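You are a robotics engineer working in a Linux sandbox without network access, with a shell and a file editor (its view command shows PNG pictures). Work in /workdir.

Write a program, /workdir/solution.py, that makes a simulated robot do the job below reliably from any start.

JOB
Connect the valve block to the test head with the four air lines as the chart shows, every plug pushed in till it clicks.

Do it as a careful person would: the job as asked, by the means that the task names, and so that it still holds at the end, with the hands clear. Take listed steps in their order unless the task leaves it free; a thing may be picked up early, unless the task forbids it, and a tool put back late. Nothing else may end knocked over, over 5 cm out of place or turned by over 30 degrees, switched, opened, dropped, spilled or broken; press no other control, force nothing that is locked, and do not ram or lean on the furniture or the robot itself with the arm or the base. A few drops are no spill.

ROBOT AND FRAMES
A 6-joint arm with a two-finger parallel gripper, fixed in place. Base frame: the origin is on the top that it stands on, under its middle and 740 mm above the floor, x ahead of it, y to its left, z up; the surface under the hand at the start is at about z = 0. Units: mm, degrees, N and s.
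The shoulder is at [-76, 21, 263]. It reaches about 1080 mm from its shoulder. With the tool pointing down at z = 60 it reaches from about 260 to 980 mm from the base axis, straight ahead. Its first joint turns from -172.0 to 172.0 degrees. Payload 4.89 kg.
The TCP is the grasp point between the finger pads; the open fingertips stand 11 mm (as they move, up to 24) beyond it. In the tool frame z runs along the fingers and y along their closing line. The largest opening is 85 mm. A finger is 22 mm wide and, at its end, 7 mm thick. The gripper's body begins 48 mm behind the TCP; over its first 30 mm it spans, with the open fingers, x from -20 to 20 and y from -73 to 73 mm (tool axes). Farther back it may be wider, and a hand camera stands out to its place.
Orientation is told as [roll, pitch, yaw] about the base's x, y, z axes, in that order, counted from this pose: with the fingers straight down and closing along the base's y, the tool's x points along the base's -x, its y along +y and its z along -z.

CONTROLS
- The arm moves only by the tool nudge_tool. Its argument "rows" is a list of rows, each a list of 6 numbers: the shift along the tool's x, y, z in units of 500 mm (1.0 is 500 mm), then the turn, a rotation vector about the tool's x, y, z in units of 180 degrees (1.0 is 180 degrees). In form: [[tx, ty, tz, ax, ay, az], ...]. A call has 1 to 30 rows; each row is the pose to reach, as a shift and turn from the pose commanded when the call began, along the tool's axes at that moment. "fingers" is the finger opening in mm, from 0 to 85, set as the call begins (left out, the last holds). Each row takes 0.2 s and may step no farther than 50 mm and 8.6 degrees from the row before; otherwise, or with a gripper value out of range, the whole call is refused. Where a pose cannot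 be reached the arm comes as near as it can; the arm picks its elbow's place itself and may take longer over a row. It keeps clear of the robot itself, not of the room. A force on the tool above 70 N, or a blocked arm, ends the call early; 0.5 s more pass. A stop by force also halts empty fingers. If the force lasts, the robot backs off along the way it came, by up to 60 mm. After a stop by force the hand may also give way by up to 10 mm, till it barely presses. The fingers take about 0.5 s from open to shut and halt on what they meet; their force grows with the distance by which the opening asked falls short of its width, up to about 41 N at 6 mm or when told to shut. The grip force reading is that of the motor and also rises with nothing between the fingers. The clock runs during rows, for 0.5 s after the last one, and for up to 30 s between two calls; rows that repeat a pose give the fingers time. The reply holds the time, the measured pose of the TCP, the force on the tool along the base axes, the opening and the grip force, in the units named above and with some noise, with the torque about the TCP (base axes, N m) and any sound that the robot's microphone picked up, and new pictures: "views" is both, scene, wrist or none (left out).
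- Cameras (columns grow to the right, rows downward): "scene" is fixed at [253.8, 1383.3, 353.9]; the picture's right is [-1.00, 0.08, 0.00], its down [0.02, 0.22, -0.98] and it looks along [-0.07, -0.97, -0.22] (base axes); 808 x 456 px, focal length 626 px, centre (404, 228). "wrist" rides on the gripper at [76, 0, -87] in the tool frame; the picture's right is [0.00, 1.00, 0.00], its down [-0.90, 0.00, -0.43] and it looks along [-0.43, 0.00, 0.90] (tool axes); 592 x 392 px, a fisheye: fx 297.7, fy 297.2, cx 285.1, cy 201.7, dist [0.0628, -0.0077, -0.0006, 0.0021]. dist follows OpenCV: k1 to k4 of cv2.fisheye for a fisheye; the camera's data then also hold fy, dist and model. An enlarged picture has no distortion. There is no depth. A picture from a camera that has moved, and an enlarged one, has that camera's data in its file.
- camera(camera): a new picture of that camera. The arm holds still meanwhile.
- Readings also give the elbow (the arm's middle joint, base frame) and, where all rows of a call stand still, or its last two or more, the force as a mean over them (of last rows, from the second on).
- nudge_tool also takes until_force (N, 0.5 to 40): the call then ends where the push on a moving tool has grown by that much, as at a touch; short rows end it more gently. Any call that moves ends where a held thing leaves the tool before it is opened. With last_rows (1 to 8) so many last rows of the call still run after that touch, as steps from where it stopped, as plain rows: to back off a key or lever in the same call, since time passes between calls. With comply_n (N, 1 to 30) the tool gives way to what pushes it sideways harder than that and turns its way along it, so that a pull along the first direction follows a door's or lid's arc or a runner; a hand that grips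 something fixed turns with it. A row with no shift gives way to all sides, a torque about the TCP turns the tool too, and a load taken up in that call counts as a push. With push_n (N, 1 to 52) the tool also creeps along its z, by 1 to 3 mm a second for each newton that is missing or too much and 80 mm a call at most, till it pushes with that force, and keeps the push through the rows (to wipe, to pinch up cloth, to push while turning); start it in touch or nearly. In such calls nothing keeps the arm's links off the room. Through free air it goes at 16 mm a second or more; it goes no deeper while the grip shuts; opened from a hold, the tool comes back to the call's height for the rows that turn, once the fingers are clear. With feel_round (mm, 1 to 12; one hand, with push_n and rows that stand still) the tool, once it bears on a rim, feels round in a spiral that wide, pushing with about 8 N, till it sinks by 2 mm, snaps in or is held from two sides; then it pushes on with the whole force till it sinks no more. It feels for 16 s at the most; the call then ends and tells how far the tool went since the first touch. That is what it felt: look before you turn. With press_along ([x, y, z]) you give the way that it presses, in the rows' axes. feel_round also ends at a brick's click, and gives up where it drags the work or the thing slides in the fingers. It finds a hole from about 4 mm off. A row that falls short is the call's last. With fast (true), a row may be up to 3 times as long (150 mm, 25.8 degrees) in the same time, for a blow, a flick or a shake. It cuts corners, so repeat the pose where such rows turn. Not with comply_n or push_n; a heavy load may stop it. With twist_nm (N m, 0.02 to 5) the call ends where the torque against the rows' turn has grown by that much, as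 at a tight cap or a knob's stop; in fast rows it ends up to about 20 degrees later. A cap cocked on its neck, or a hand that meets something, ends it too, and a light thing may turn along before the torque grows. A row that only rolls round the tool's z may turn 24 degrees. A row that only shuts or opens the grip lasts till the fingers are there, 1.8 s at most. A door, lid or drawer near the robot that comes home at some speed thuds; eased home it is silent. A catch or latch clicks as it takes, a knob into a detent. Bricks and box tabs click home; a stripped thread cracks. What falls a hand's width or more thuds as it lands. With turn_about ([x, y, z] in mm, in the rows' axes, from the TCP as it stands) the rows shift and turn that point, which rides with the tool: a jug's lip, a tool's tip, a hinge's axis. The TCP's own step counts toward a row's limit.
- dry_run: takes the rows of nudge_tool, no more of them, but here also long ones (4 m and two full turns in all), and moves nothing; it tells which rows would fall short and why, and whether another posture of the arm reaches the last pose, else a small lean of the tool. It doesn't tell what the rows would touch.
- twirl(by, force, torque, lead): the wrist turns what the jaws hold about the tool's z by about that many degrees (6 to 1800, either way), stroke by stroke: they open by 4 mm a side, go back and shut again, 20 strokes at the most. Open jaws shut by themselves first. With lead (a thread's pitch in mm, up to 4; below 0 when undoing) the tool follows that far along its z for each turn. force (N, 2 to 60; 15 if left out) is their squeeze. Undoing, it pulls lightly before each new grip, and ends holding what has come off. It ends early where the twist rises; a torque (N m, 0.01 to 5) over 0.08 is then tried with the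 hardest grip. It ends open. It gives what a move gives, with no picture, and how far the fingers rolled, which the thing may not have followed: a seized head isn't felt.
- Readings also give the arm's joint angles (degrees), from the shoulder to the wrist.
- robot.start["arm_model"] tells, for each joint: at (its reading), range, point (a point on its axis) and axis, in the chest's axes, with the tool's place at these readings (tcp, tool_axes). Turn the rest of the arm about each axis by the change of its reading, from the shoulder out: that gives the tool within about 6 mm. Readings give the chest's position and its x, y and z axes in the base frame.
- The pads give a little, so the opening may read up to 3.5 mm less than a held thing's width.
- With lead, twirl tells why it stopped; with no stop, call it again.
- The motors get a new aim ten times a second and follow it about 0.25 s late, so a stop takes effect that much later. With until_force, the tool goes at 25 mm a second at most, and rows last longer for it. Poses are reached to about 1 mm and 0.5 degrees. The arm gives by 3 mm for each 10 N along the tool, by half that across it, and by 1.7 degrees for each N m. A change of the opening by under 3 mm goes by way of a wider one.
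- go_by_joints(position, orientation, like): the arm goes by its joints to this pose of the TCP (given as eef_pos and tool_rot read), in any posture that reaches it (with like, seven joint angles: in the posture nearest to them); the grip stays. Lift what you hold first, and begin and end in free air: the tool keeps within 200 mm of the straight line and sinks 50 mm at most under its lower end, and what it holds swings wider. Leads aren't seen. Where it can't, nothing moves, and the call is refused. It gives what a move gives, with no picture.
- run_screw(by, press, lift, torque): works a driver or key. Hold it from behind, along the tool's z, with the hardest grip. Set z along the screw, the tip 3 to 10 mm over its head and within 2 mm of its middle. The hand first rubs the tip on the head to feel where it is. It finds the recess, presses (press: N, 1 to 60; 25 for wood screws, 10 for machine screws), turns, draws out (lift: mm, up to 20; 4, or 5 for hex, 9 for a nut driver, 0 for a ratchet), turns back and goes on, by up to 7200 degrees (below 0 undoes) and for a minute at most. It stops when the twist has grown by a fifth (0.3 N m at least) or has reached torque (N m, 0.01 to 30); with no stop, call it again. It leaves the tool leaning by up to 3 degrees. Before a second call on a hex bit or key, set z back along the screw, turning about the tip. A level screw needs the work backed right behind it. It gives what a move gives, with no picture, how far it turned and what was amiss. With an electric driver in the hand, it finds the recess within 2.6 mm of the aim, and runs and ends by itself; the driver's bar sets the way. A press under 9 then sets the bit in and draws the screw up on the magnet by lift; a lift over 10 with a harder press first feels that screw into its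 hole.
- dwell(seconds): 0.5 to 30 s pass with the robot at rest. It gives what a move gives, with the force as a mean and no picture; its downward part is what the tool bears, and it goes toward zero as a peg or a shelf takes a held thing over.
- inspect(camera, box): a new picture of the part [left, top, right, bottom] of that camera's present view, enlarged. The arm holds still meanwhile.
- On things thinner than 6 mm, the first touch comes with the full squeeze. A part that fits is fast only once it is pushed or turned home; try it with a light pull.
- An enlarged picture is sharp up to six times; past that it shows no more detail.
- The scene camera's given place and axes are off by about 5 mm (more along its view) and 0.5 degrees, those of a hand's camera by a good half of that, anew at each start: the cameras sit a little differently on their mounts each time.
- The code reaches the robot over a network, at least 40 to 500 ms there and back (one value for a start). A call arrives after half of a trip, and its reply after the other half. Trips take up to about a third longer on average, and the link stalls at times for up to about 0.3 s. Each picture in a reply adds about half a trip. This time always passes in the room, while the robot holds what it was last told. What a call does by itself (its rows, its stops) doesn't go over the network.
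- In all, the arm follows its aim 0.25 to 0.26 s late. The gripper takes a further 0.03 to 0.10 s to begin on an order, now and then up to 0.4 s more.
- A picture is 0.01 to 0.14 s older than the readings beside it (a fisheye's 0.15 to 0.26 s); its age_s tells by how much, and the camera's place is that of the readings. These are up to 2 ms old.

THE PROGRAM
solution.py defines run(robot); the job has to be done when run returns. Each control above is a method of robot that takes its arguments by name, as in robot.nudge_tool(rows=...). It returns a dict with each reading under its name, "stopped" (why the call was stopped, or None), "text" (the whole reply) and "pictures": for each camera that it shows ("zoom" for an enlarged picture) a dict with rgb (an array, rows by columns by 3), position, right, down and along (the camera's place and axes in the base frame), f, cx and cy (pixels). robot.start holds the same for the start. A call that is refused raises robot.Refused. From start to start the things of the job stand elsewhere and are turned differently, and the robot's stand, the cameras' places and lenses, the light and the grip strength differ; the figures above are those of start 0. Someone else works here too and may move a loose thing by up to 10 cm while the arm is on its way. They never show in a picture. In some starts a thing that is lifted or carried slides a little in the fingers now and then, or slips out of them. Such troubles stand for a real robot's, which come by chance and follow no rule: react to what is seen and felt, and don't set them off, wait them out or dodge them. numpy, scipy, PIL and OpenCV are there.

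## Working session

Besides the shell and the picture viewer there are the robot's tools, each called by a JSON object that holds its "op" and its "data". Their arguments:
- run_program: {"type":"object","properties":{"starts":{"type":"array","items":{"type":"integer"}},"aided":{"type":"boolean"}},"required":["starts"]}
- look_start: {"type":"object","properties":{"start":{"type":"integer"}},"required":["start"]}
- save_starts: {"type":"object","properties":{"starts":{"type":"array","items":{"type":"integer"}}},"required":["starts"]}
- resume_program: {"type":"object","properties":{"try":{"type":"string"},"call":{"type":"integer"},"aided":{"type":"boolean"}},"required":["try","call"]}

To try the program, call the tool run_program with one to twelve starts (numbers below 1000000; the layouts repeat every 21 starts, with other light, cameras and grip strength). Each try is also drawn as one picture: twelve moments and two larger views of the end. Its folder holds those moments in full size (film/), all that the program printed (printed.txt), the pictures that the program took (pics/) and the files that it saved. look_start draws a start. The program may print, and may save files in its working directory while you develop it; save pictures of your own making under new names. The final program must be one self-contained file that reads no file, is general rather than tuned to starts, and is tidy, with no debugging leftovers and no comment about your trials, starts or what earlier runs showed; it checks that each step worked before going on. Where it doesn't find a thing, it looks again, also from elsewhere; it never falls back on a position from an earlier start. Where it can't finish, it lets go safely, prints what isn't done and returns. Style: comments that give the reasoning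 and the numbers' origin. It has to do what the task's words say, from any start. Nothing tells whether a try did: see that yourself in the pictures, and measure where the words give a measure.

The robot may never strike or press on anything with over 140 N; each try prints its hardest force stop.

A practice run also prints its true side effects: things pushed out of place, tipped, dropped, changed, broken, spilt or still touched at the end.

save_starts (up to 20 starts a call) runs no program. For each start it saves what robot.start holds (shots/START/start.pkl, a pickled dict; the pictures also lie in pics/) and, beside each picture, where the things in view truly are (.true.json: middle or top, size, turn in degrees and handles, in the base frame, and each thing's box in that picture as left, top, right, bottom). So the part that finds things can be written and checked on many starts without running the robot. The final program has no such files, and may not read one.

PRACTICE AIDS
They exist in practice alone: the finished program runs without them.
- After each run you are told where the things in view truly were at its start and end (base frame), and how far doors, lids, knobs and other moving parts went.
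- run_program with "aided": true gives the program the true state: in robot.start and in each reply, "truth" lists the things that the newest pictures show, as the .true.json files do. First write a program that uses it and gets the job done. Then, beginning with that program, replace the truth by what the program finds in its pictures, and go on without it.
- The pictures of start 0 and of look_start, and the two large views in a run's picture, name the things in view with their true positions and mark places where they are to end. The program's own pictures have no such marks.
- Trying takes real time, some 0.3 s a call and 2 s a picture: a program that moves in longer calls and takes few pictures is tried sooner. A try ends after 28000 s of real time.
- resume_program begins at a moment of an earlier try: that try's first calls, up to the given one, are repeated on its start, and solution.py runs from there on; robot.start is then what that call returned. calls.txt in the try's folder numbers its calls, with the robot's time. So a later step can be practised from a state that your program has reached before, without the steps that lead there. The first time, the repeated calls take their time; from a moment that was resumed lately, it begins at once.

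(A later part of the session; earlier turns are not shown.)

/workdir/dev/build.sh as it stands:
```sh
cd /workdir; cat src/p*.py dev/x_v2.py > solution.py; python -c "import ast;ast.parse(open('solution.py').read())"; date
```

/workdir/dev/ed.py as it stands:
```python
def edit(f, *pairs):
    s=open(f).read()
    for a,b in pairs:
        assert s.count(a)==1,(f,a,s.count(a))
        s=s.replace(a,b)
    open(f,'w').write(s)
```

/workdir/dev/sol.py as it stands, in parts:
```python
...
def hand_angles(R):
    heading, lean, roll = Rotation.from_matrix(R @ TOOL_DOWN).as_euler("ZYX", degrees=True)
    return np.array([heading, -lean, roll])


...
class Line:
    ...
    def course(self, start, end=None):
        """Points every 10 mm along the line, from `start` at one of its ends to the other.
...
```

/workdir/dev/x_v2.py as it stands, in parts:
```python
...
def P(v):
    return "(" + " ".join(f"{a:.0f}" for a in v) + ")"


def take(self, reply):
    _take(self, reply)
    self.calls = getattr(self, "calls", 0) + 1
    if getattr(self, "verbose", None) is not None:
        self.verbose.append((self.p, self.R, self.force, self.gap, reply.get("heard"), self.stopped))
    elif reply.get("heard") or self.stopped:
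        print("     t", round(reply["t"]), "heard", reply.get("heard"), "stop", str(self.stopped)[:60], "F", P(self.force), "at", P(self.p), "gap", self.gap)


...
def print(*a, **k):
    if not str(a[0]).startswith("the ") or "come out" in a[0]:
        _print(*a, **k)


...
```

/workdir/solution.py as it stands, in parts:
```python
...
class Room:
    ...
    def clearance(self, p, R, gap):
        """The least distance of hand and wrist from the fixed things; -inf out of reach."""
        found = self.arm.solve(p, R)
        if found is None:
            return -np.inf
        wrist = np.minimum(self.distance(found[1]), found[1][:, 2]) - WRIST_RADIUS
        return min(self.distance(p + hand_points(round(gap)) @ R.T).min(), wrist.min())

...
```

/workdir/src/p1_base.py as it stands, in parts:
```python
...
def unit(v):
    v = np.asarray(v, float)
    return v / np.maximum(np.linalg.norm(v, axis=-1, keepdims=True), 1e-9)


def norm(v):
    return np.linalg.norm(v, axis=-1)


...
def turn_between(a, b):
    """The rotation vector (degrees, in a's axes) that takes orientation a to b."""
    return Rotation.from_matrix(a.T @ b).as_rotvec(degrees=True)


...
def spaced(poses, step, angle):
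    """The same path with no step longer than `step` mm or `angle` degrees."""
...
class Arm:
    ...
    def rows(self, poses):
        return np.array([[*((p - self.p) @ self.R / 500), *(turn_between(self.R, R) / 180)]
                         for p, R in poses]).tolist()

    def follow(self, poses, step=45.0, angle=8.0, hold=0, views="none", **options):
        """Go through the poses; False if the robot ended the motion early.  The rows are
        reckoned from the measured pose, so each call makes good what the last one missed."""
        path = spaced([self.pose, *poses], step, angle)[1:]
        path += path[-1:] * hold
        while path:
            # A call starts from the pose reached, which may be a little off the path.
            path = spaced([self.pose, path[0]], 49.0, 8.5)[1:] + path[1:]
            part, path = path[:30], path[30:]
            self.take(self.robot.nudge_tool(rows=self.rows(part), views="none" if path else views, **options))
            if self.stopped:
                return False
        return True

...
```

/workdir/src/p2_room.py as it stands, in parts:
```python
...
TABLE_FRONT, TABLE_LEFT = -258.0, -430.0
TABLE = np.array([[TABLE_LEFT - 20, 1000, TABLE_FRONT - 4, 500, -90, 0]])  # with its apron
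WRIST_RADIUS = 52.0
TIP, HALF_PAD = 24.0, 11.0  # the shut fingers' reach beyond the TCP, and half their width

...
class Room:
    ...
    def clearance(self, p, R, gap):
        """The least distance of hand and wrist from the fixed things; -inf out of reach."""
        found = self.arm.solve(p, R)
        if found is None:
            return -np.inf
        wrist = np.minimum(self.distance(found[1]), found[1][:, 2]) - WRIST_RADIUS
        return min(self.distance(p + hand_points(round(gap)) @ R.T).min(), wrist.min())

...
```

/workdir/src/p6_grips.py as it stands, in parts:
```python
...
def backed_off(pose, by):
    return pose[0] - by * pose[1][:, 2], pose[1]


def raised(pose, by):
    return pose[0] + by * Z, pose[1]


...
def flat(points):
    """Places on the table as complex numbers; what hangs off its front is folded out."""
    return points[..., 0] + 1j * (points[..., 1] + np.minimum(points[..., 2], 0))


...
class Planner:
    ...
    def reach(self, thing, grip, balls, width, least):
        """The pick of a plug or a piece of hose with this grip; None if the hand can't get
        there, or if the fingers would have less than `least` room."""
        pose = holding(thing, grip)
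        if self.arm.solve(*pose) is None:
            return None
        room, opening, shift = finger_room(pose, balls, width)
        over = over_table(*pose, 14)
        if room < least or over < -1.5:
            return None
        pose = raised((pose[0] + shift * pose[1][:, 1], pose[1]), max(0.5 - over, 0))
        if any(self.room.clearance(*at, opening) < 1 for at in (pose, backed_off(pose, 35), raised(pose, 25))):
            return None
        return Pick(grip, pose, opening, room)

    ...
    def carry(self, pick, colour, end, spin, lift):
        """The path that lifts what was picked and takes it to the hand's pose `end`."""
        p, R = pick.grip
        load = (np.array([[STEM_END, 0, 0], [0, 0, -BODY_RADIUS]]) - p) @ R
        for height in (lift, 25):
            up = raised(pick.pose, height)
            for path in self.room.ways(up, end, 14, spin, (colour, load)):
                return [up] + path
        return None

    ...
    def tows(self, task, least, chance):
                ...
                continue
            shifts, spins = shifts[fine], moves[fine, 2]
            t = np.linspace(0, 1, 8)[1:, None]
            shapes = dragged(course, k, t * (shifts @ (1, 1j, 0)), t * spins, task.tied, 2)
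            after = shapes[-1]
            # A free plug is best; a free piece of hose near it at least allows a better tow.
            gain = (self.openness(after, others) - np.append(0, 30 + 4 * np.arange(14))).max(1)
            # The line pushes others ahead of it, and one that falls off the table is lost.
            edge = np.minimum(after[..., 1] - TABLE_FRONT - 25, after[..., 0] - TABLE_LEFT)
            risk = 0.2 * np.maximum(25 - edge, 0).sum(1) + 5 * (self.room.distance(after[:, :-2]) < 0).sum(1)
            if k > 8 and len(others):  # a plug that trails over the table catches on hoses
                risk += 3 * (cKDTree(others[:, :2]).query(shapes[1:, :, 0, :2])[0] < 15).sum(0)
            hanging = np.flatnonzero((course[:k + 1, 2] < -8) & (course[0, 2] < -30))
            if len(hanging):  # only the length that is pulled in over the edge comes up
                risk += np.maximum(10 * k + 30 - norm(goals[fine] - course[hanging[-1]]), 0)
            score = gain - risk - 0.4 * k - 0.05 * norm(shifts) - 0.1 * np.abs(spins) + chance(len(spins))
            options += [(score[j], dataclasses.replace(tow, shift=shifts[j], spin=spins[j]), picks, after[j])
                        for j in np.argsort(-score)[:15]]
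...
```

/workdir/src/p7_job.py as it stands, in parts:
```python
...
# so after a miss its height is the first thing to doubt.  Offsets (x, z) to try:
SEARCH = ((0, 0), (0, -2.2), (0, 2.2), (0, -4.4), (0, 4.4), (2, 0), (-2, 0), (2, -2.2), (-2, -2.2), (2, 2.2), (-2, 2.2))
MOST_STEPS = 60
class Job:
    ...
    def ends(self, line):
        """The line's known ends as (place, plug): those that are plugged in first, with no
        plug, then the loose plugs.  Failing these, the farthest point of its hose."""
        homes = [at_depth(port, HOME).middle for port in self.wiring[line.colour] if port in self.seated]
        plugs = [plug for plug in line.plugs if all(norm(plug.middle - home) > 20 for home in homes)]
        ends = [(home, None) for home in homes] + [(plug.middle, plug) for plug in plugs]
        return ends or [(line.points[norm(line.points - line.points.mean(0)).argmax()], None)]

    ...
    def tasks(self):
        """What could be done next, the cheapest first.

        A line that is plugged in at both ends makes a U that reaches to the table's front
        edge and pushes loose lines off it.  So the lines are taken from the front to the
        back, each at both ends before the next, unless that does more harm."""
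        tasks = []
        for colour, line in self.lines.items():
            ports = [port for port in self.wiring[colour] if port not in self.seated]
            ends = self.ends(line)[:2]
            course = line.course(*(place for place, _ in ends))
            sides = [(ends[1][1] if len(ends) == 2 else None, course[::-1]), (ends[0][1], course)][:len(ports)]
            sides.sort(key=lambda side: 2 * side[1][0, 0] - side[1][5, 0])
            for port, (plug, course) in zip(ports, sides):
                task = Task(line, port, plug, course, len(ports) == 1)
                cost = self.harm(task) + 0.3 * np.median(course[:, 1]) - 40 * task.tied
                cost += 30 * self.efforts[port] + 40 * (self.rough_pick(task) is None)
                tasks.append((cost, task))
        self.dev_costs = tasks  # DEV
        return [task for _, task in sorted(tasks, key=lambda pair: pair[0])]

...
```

{"op": "run_program", "data": {"starts": [21,32]}}

```text
start 21: the program crashed; ended at 26 s after 25 calls; force stops 0; side effects: none; picture: runs/026_start21/film.png
truly, at the start (base frame, mm): blue air line middle [126.0, 400.0, 5.0]; blue air plug middle [255.0, 645.0, 7.0], turned -26.0 degrees; blue air plug middle [-25.0, 169.0, 7.0], turned 141.0 degrees; yellow air line middle [90.0, 532.0, 4.0]; yellow air plug middle [292.0, 720.0, 7.0], turned -39.0 degrees; yellow air plug middle [-113.0, 344.0, 7.0], turned 131.0 degrees; green air line middle [178.0, 479.0, 9.0]; green air plug middle [337.0, 705.0, 8.0], turned -33.0 degrees; green air plug middle [-9.0, 277.0, 7.0], turned 134.0 degrees; red air line middle [186.0, 495.0, 5.0]; red air plug middle [432.0, 621.0, 7.0], turned 114.0 degrees; red air plug middle [-47.0, 347.0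, 7.0], turned -53.0 degrees; air line chart middle [590.0, 486.0, 133.0], turned -108.0 degrees
truly, at the end (base frame, mm): blue air line middle [126.0, 400.0, 5.0]; blue air plug middle [255.0, 645.0, 7.0], turned -26.0 degrees; blue air plug middle [-25.0, 169.0, 7.0], turned 141.0 degrees; yellow air line middle [90.0, 532.0, 4.0]; yellow air plug middle [292.0, 720.0, 7.0], turned -39.0 degrees; yellow air plug middle [-113.0, 344.0, 7.0], turned 131.0 degrees; green air line middle [178.0, 479.0, 9.0]; green air plug middle [337.0, 705.0, 8.0], turned -33.0 degrees; green air plug middle [-9.0, 277.0, 7.0], turned 134.0 degrees; red air line middle [186.0, 495.0, 5.0]; red air plug middle [432.0, 621.0, 7.0], turned 114.0 degrees; red air plug middle [-47.0, 347.0, 7.0], turned -53.0 degrees; air line chart middle [590.0, 486.0, 133.0], turned -108.0 degrees
es the last pose)
     21 [ 70.  14.   0. 116. 130.  94. -80.]
     22 [ 72.  15.   0. 119. 134.  98. -92.]
     30 [  79.   25.    0.  137.  178.  106. -136.]
REFUSED [ 73.  25.   0.  88. 111. 134.  92.] -> [ 136. -137.   77.] [-12. -22.  -0.] 30 would fall short: row 22, 23, 24, 25, 26, 27, 28, 29, 30 (row 22: joint 6 at its end (1 is at the shoulder); short by 4.0 mm and 110.0 degrees; another posture of the arm reaches the last pose)
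     21 [ 71.  11.   0. 115. 126.  96. -86.]
     22 [ 72.  11.   0. 116. 128.  98. -92.]
     30 [  79.   25.    0.  137.  178.  106. -136.]
REFUSED [ 73.  25.   0.  88. 111. 134.  92.] -> [ 136. -137.   77.] [-12. -22.  -0.] 30 would fall short: row 21, 22, 23, 24, 25, 26, 27, 28, 29, 30 (row 21: joint 6 at its end (1 is at the shoulder); short by 4.0 mm and 110.0 degrees; another posture of the arm reaches the last pose)
     20 [ 71.   8.   0. 112. 119.  96. -86.]
     21 [ 72.   7.   0. 113. 120.  98. -92.]
     30 [  79.   25.    0.  137.  178.  106. -136.]
REFUSED [ 73.  25.   0.  88. 111. 134.  92.] -> [ 136. -137.   77.] [-12. -22.   0.] 30 would fall short: row 20, 21, 22, 23, 24, 25, 26, 27, 28, 29, 30 (row 20: joint 6 at its end (1 is at the shoulder); short by 5.0 mm and 110.0 degrees; another posture of the arm reaches the last pose)
     19 [ 70.   4.   0. 104. 108.  94. -80.]
     20 [ 72.   3.   0. 106. 109.  98. -92.]
     30 [  79.   25.    0.  137.  178.  106. -136.]
REFUSED [ 73.  25.   0.  88. 111. 134.  92.] -> [ 136. -137.   77.] [-12. -22.   0.] 30 would fall short: row 24, 25, 26, 27, 28, 29, 30 (row 24: joint 6 at its end (1 is at the shoulder); short by 5.0 mm and 110.0 degrees; another posture of the arm reaches the last pose)
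     23 [ 72.  25.   0. 109. 133.  96. -85.]
     24 [ 73.  25.   0. 111. 136.  98. -91.]
     30 [  79.   25.    0.  137.  178.  106. -136.]
Traceback (most recent call last):
  File "solution.py", line 1908, in run
    print(arm.follow(room.way_to(raised((p, R), 50), 15), fingers=15), arm.joints)
          ~~~~~~~~~~^^^^^^^^^^^^^^^^^^^^^^^^^^^^^^^^^^^^^^^^^^^^^^^^^
  File "solution.py", line 309, in follow
    path = spaced([self.pose, *poses], step, angle)[1:]
                  ^^^^^^^^^^^^^^^^^^^
TypeError: Value after * must be an iterable, not NoneType

start 32: the program ran to its end; ended at 45 s after 58 calls; force stops 0; side effects: none; picture: runs/026_start32/film.png
truly, at the start (base frame, mm): blue air line middle [472.0, 315.0, 4.0]; blue air plug middle [748.0, 307.0, 7.0], turned 85.0 degrees; blue air plug middle [195.0, 322.0, 7.0], turned 87.0 degrees; yellow air line middle [345.0, 449.0, 4.0]; yellow air plug middle [622.0, 448.0, 7.0], turned -82.0 degrees; yellow air plug middle [69.0, 449.0, 7.0], turned 88.0 degrees; green air line middle [449.0, 263.0, 4.0]; green air plug middle [724.0, 239.0, 7.0], turned 77.0 degrees; green air plug middle [173.0, 287.0, 7.0], turned 82.0 degrees; red air line middle [454.0, 421.0, 4.0]; red air plug middle [730.0, 426.0, 7.0], turned 88.0 degrees; red air plug middle [177.0, 417.0, 7.0], turned -88.0 degrees; air line chart middle [790.0, -5.0, 133.0], turned -147.0 degrees
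truly, at the end (base frame, mm): blue air line middle [472.0, 315.0, 4.0]; blue air plug middle [748.0, 307.0, 7.0], turned 85.0 degrees; blue air plug middle [195.0, 322.0, 7.0], turned 87.0 degrees; yellow air line middle [345.0, 449.0, 4.0]; yellow air plug middle [622.0, 448.0, 7.0], turned -82.0 degrees; yellow air plug middle [69.0, 449.0, 7.0], turned 88.0 degrees; green air line middle [449.0, 263.0, 4.0]; green air plug middle [724.0, 239.0, 7.0], turned 77.0 degrees; green air plug middle [173.0, 287.0, 7.0], turned 82.0 degrees; red air line middle [454.0, 421.0, 4.0]; red air plug middle [730.0, 426.0, 7.0], turned 88.0 degrees; red air plug middle [177.0, 417.0, 7.0], turned -88.0 degrees
7, 28, 29, 30 (row 18: joint 6 at its end (1 is at the shoulder); short by 3.0 mm and 155.0 degrees; another posture of the arm reaches the last pose)
     17 [ 64.  -8.   0. 114. 100.  93. -21.]
     18 [ 65.  -8.   0. 114. 100.  94. -27.]
     30 [  77.   14.    0.  140.  156.  101. -104.]
REFUSED [ 49.  -7.   0. 119. 111.  90. 138.] -> [ 510. -162.   92.] [ -0. -11.   0.] 30 would fall short: row 20, 21, 22, 23, 24, 25, 26, 27, 28, 29, 30 (row 20: joint 6 at its end (1 is at the shoulder); short by 9.0 mm and 158.0 degrees; another posture of the arm reaches the last pose)
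     19 [ 66.  15.   0. 116. 123.  92. -12.]
     20 [ 68.  15.   0. 117. 125.  93. -25.]
     30 [  77.   14.    0.  140.  156.  101. -104.]
REFUSED [ 49.  -7.   0. 119. 111.  90. 138.] -> [ 477. -141.   81.] [ 40. -24.   0.] 30 would fall short: row 18, 19, 20, 21, 22, 23, 24, 25, 26, 27, 28, 29, 30 (row 18: joint 6 at its end (1 is at the shoulder); short by 4.0 mm and 149.0 degrees; another posture of the arm reaches the last pose)
     17 [ 61.   6.   0. 125. 118.  96. -26.]
     18 [ 62.   6.   0. 125. 120.  98. -31.]
     30 [  72.   22.    0.  153.  197.  103. -151.]
REFUSED [ 49.  -7.   0. 119. 111.  90. 138.] -> [ 477. -141.   81.] [ 40. -24.  -0.] 30 would fall short: row 18, 19, 20, 21, 22, 23, 24, 25, 26, 27, 28, 29, 30 (row 18: joint 6 at its end (1 is at the shoulder); short by 5.0 mm and 142.0 degrees; another posture of the arm reaches the last pose)
     17 [ 61.   3.   0. 123. 114.  96. -26.]
     18 [ 64.   4.   0. 124. 116.  99. -37.]
     30 [  72.   22.    0.  153.  197.  103. -151.]
REFUSED [ 49.  -7.   0. 119. 111.  90. 138.] -> [ 477. -141.   81.] [ 40. -24.  -0.] 30 would fall short: row 17, 18, 19, 20, 21, 22, 23, 24, 25, 26, 27, 28, 29, 30 (row 17: joint 6 at its end (1 is at the shoulder); short by 5.0 mm and 149.0 degrees; another posture of the arm reaches the last pose)
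     16 [ 60.   1.   0. 121. 109.  95. -20.]
     17 [ 62.   1.   0. 121. 110.  98. -31.]
     30 [  72.   22.    0.  153.  197.  103. -151.]
REFUSED [ 49.  -7.   0. 119. 111.  90. 138.] -> [ 477. -141.   81.] [ 40. -24.  -0.] 30 would fall short: row 17, 18, 19, 20, 21, 22, 23, 24, 25, 26, 27, 28, 29, 30 (row 17: joint 6 at its end (1 is at the shoulder); short by 4.0 mm and 142.0 degrees; another posture of the arm reaches the last pose)
     16 [ 61.  -2.   0. 118. 104.  96. -26.]
     17 [ 64.  -2.   0. 119. 105.  99. -37.]
     30 [  72.   22.    0.  153.  197.  103. -151.]
enough
```

```bash
cd /workdir; python - <<'E'
import sys; sys.path.insert(0,'dev')
from ed import edit
edit('src/p1_base.py',
('''        return np.array([[*((p - self.p) @ self.R / 500), *(turn_between(self.R, R) / 180)]
                         for p, R in poses]).tolist()
''','''        """The poses as the robot takes them.  A turn runs on past 180 degrees without a jump."""
        rows, last = [], np.zeros(3)
        for p, R in poses:
            w = turn_between(self.R, R)
            last = min(w, w - 360 * unit(w), key=lambda option: norm(option - last))
            rows.append([*((p - self.p) @ self.R / 500), *(last / 180)])
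        return np.array(rows).tolist()
'''),
('''            part, path = path[:30], path[30:]
''','''            count = next((k for k, (_, R) in enumerate(path[:30]) if norm(turn_between(self.R, R)) > 165), 30)
            part, path = path[:count], path[count:]
'''))
edit('src/p6_grips.py',
('''        for height in (lift, 25):
            up = raised(pick.pose, height)
            for path''','''        for up in (raised(pick.pose, lift), raised(pick.pose, 25), backed_off(pick.pose, 35)):
            if min(self.room.clearance(*pose, 14) for pose in spaced([pick.pose, up], 12.0, 8.0)[1:]) < 4:
                continue
            for path'''),
('''        if any(self.room.clearance(*at, opening) < 1 for at in (pose, backed_off(pose, 35), raised(pose, 25))):''',
 '''        if any(self.room.clearance(*at, opening) < 1.5 for at in (pose, backed_off(pose, 20), backed_off(pose, 45))):'''))
edit('src/p7_job.py',
('''((0, 0), (0, -2.2), (0, 2.2), (0, -4.4), (0, 4.4), (2, 0), (-2, 0), (2, -2.2), (-2, -2.2), (2, 2.2), (-2, 2.2))''',
 '''((0, 0), (0, -2.2), (0, 2.2), (-2.2, 0), (2.2, 0), (0, -4.4), (0, 4.4), (-2, -2.2), (2, -2.2), (-2, 2.2), (2, 2.2))'''))
E
cat src/p*.py dev/x_t3.py > solution.py
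```

```text
(no output)
```

{"op": "run_program", "data": {"starts": [21,32]}}

```text
start 21: the program ran to its end; ended at 41 s after 32 calls; force stops 0; side effects: none; picture: runs/027_start21/film.png
truly, at the start (base frame, mm): blue air line middle [126.0, 400.0, 5.0]; blue air plug middle [255.0, 645.0, 7.0], turned -26.0 degrees; blue air plug middle [-25.0, 169.0, 7.0], turned 141.0 degrees; yellow air line middle [90.0, 532.0, 4.0]; yellow air plug middle [292.0, 720.0, 7.0], turned -39.0 degrees; yellow air plug middle [-113.0, 344.0, 7.0], turned 131.0 degrees; green air line middle [178.0, 479.0, 9.0]; green air plug middle [337.0, 705.0, 8.0], turned -33.0 degrees; green air plug middle [-9.0, 277.0, 7.0], turned 134.0 degrees; red air line middle [186.0, 495.0, 5.0]; red air plug middle [432.0, 621.0, 7.0], turned 114.0 degrees; red air plug middle [-47.0, 347.0, 7.0], turned -53.0 degrees; air line chart middle [590.0, 486.0, 133.0], turned -108.0 degrees
truly, at the end (base frame, mm): blue air line middle [126.0, 400.0, 5.0]; blue air plug middle [255.0, 645.0, 7.0], turned -26.0 degrees; yellow air line middle [90.0, 532.0, 4.0]; yellow air plug middle [292.0, 720.0, 7.0], turned -39.0 degrees; yellow air plug middle [-113.0, 344.0, 7.0], turned 131.0 degrees; green air line middle [178.0, 479.0, 9.0]; green air plug middle [337.0, 705.0, 8.0], turned -33.0 degrees; green air plug middle [-9.0, 277.0, 7.0], turned 134.0 degrees; red air line middle [186.0, 495.0, 5.0]; red air plug middle [432.0, 621.0, 7.0], turned 114.0 degrees; red air plug middle [-46.0, 347.0, 7.0], turned -53.0 degrees
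True [  79.   25.    0.  137.  178.  106. -136.]
30 [ 135. -136.   57.] [  78.   29.    0.  137.  182.  106. -136.] None
20 [ 137. -138.   47.] [  79.   31.    0.  137.  184.  106. -136.] None
15 [ 135. -137.   43.] [  79.   32.    0.  136.  184.  105. -137.] None
10 [ 136. -138.   37.] [  79.   33.    0.  136.  184.  106. -136.] None
6 [ 136. -136.   33.] [  79.   34.    0.  136.  186.  106. -136.] None
3 [ 136. -138.   29.] [  79.   35.    0.  136.  186.  106. -136.] None
0 [ 135. -138.   29.] [  79.   35.    0.  136.  187.  105. -136.] None
t: 38.5
eef_pos: [82.6, 469.4, 28.8]
tool_rot: [-0.4, 22.1, -147.4]
ft_force: [0.5, -0.8, -0.5]
torque: [0.05, 0.04, -0.02]
finger_gap: 14.4
grasp_force: 0.1
joint angles: [78.7, 34.7, 0.0, 136.2, 186.9, 105.4, -136.2]
elbow: [100.1, 240.0, 613.1]
joints allow a turn about the tool's z of: [310.0, -30.0]
the forearm leant on something, up to 42 N
chest position: [0.0, -0.2, 263.0]
chest axes: [[1.0, 0.0, 0.0001], [0.0, 1.0, 0.0003], [-0.0001, -0.0003, 1.0]]
hardest press of base, trunk or arm so far: 42 N

start 32: the program ran to its end; ended at 55 s after 37 calls; force stops 0; side effects: none; picture: runs/027_start32/film.png
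truly, at the start (base frame, mm): blue air line middle [472.0, 315.0, 4.0]; blue air plug middle [748.0, 307.0, 7.0], turned 85.0 degrees; blue air plug middle [195.0, 322.0, 7.0], turned 87.0 degrees; yellow air line middle [345.0, 449.0, 4.0]; yellow air plug middle [622.0, 448.0, 7.0], turned -82.0 degrees; yellow air plug middle [69.0, 449.0, 7.0], turned 88.0 degrees; green air line middle [449.0, 263.0, 4.0]; green air plug middle [724.0, 239.0, 7.0], turned 77.0 degrees; green air plug middle [173.0, 287.0, 7.0], turned 82.0 degrees; red air line middle [454.0, 421.0, 4.0]; red air plug middle [730.0, 426.0, 7.0], turned 88.0 degrees; red air plug middle [177.0, 417.0, 7.0], turned -88.0 degrees; air line chart middle [790.0, -5.0, 133.0], turned -147.0 degrees
truly, at the end (base frame, mm): blue air line middle [472.0, 315.0, 4.0]; blue air plug middle [748.0, 307.0, 7.0], turned 85.0 degrees; blue air plug middle [195.0, 322.0, 7.0], turned 87.0 degrees; yellow air line middle [345.0, 449.0, 4.0]; yellow air plug middle [622.0, 448.0, 7.0], turned -82.0 degrees; yellow air plug middle [69.0, 449.0, 7.0], turned 88.0 degrees; green air line middle [449.0, 263.0, 4.0]; green air plug middle [724.0, 239.0, 7.0], turned 77.0 degrees; green air plug middle [173.0, 287.0, 7.0], turned 82.0 degrees; red air line middle [454.0, 421.0, 4.0]; red air plug middle [730.0, 426.0, 7.0], turned 88.0 degrees; red air plug middle [177.0, 417.0, 7.0], turned -88.0 degrees
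look 0 2 0
look 180 2 0
```

```bash
cd /workdir; ls runs/027_start21; python - <<'E'
from PIL import Image
import glob
a=Image.open('/workdir/runs/027_start21/z.png'); print(a.size)
f=sorted(glob.glob('/workdir/runs/027_start21/pics/*scene.png'))[-1]; b=Image.open(f)
im=Image.new('RGB',(a.size[0]+b.size[0],max(a.size[1],b.size[1]))); im.paste(a,(0,0)); im.paste(b,(a.size[0],0)); im.save('/workdir/dev/a.png')
E
grep -l "leant" runs/*/printed.txt
```

```text
calls.txt
film
film.png
pics
printed.txt
solution.py
z.png
(808, 456)
runs/027_start21/printed.txt
```

View /workdir/dev/a.png

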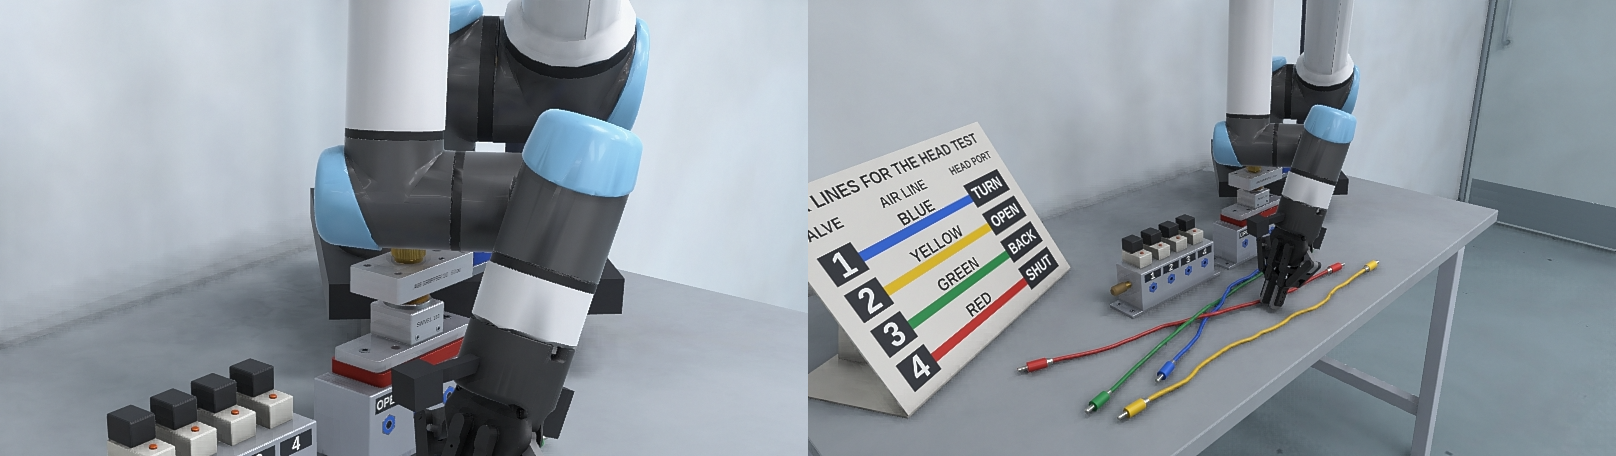

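```bash
cd /workdir; python - <<'E'
import sys; sys.path.insert(0,'dev')
from ed import edit
edit('src/p2_room.py',
('''WRIST_RADIUS = 52.0
''','''WRIST_RADII = np.array([52, 55, 65, 80, 80])  # of the housings, from the hand to the forearm
'''),
('''found[1][:, 2]) - WRIST_RADIUS''','''found[1][:, 2]) - WRIST_RADII'''))
edit('src/p6_grips.py',
('''            edge = np.minimum(after[..., 1] - TABLE_FRONT - 25, after[..., 0] - TABLE_LEFT)
''','''            # The farther a part moves, the less certain is where it ends.
            doubt = 0.25 * np.abs(flat(after) - flat(shapes[0]))
            edge = np.minimum(shapes[-3:, ..., 1].min(0) - TABLE_FRONT - 10, after[..., 0] - TABLE_LEFT) - doubt
'''))
edit('src/p7_job.py',
('''                cost += 30 * self.efforts[port]''','''                cost -= 1.5 * np.clip(TABLE_FRONT + 70 - course[:, 1].min(), 0, 60)
                cost += 30 * self.efforts[port]'''))
edit('dev/x_v2.py',
('''    self.calls = getattr''','''    for key in reply:
        if "leant" in key:
            print("     !!! t", round(reply["t"]), key, P(self.p), P(hand_angles(self.R)))
    self.calls = getattr'''))
E
python dev/q1.py | cut -c1-250; sh dev/build.sh
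```

```text
0 y4:-18/12.0 y1:18/12.0 r5:-18/12.0 g2:18/12.0 | t 0.3 0.8 0.2 | 18,-18,30,-30 18r-12,30,-18r-12,-30 26,-18r-24,-30,38 26,-30,38,-42 26,-30,38,-42
1 y4:-18/3.6 y1:18/12.0 b6:-42/4.5 b0:- [[-45.   0.] 30 s30 True] | t 0.3 0.7 1.4 | 18,-18,30,-30 18r-12,30,-18r-12,-30 26,-18r-24,-30,38 26,-30,38,-42 30,-30,42,-42
2 r5:-18/1.7 r3:18/12.0 b6:-30/12.0 b0:- [[-34. -29.] 0 s37 True] | t 0.3 0.7 1.6 | 18,-18,30,-30 18r-12,30,-18r-12,-30 26,-18r-24,-30,38 26,-30,38,-42 26,-30,38,-42
3 y1:18/5.1 y4:- [[-192.  161.] 0 s4 True] b6:26/12.0 r5:26/12.0 | t 0.3 0.6 0.9 | 18,-18,30,-30 18r-12,30,-18r-12,-30 26,-18r-24,-30,38 26,-30,38,-42 26r-12,38r-12,-34r-12
4 r5:-18/2.1 b0:18/12.0 b6:-30/5.5 y1:18/2.6 | t 0.3 0.7 0.1 | 18,-18,30,-30 18r-12,30,-18r-12,-30 26,-18r-24,-30,38 26,-30,38,-42 26,-30,38,-42
5 r5:-18/4.7 r3:18/4.6 y1:18/12.0 b6:-30/12.0 | t 0.3 0.8 0.1 | 18,-18,30,-30 18r-12,30,-18r-12,-30 26,-18r-24,-30,38 26,-30,38,-42 26,-30,38,-42
6 y4:-18/12.0 y1:18/12.0 b0:- [[-169.  -62.] 0 s25 True] b6:-30/12.0 | t 0.3 0.6 1.5 | 18,-18,30,-30 18r-12,30,-18r-12,-30 26,-18r-24,-30,38 26,-30,38,-42 26,-30,38,-42
7 y1:18/12.0 y4:-18/12.0 r5:-18/4.5 b6:-30/7.6 | t 0.3 0.7 0.2 | 18,-18,30,-30 18r-12,30,-18r-12,-30 26,-18r-24,-30,38 26,-30,38,-42 26,-30,38,-42
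8 r5:- [[-34. -29.] 0 s38 True] b0:18/10.5 b6:-30/3.3 r3:18/12.0 | t 0.3 0.6 1.3 | 18,-18,30,-30 18r-12,30,-18r-12,-30 26,-18r-24,-30,38 26,-30,38,-42 26,-30,38,-42
9 y4:-18/12.0 y1:18/12.0 b6:- [[-235.  -86.] -60 s-34 True] b0:18/12.0 | t 0.3 0.8 0.8 | 18,-18,30,-30 18r-12,30,-18r-12,-30 26,-18r-24,-30,38 26,-30,38,-42 26,-30,38,-42
10 y1:18/12.0 r5:- [[-14.  79.] 0 s36 True] r3:18/6.3 b6:-30/4.0 | t 0.3 0.6 1.4 | 18,-18,30,-30 18r-12,30,-18r-12,-30 26,-18r-24,-30,38 26,-30,38,-42 26,-30,38,-42
11 y1:18/3.1 y4:-18/12.0 r5:-18/5.7 b6:-30/9.8 | t 0.3 0.7 0.2 | 18,-18,30,-30 18r-12,30,-18r-12,-30 26,-18r-24,-30,38 26,-30,38,-42 26,-30,38,-42
12 b6:-30/0.4 b0:18/12.0 r5:-18/12.0 r3:- [[-75. -27.] 0 s29 True] | t 0.3 0.7 1.4 | 18,-18,30,-30 18r-12,30,-18r-12,-30 26,-18r-24,-30,38 26,-30,38,-42 26,-30,38,-42
13 r5:- [[40. 69.] 0 s34 True] r3:18/12.0 y1:- b6:-30/3.6 | t 0.3 0.7 1.2 | 18,-18,30,-30 18r-12,30,-18r-12,-30 26,-18r-24,-30,38 26,-30,38,-42 26,-30,38,-42
14 y1:18/12.0 y4:-18/12.0 r5:-18/10.8 r3:18/12.0 | t 0.3 0.6 0.1 | 18,-18,30,-30 18r-12,30,-18r-12,-30 26,-18r-24,-30,38 26,-30,38,-42 26,-30,38,-42
15 y4:-18/8.4 y1:18/11.2 r5:-18/9.7 g7:- [[-75. -27.] 0 s32 True] | t 0.2 0.6 1.4 | 18,-18,30,-30 18r-12,30,-18r-12,-30 26,-18r-24,-30,38 26,-30,38,-42 26,-30,38,-42
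16 b6:-30/12.0 r3:18/12.0 r5:- [[0. 0.] -30 s33 True] b0:18/12.0 | t 0.3 0.7 1.4 | 18,-18,30,-30 18r-12,30,-18r-12,-30 26,-18r-24,-30,38 26,-30,38,-42 26,-30,38,-42
17 b6:-30/12.0 r5:-18/12.0 b0:18/12.0 y4:- [[250.   0.] -60 s9 True] | t 0.3 0.7 1.4 | 18,-18,30,-30 18r-12,30,-18r-12,-30 26,-18r-24,-30,38 26,-30,38,-42 26,-30,38,-42
18 r5:-18/12.0 r3:- [[-169.   62.] 30 s10 True] y4:- y1:18/12.0 | t 0.3 0.8 1.2 | 18,-18,30,-30 18r-12,30,-18r-12,-30 26,-18r-24,-30,38 26,-30,38,-42 26,-30,38,-42
19 r3:18/12.0 r5:-18/10.7 b6:- [[ 96. -80.] 0 s32 True] b0:18/12.0 | t 0.3 0.7 1.4 | 18,-18,30,-30 18r-12,30,-18r-12,-30 26,-18r-24,-30,38 26,-30,38,-42 26,-30,38,-42
20 y1:18/12.0 y4:-18/12.0 g7:- [[  63. -108.] 0 s32 True] g2:18/12.0 | t 0.3 0.7 1.5 | 18,-18,30,-30 18r-12,30,-18r-12,-30 26,-18r-24,-30,38 26,-30,38,-42 26,-30,38,-42
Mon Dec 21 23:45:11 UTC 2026
```

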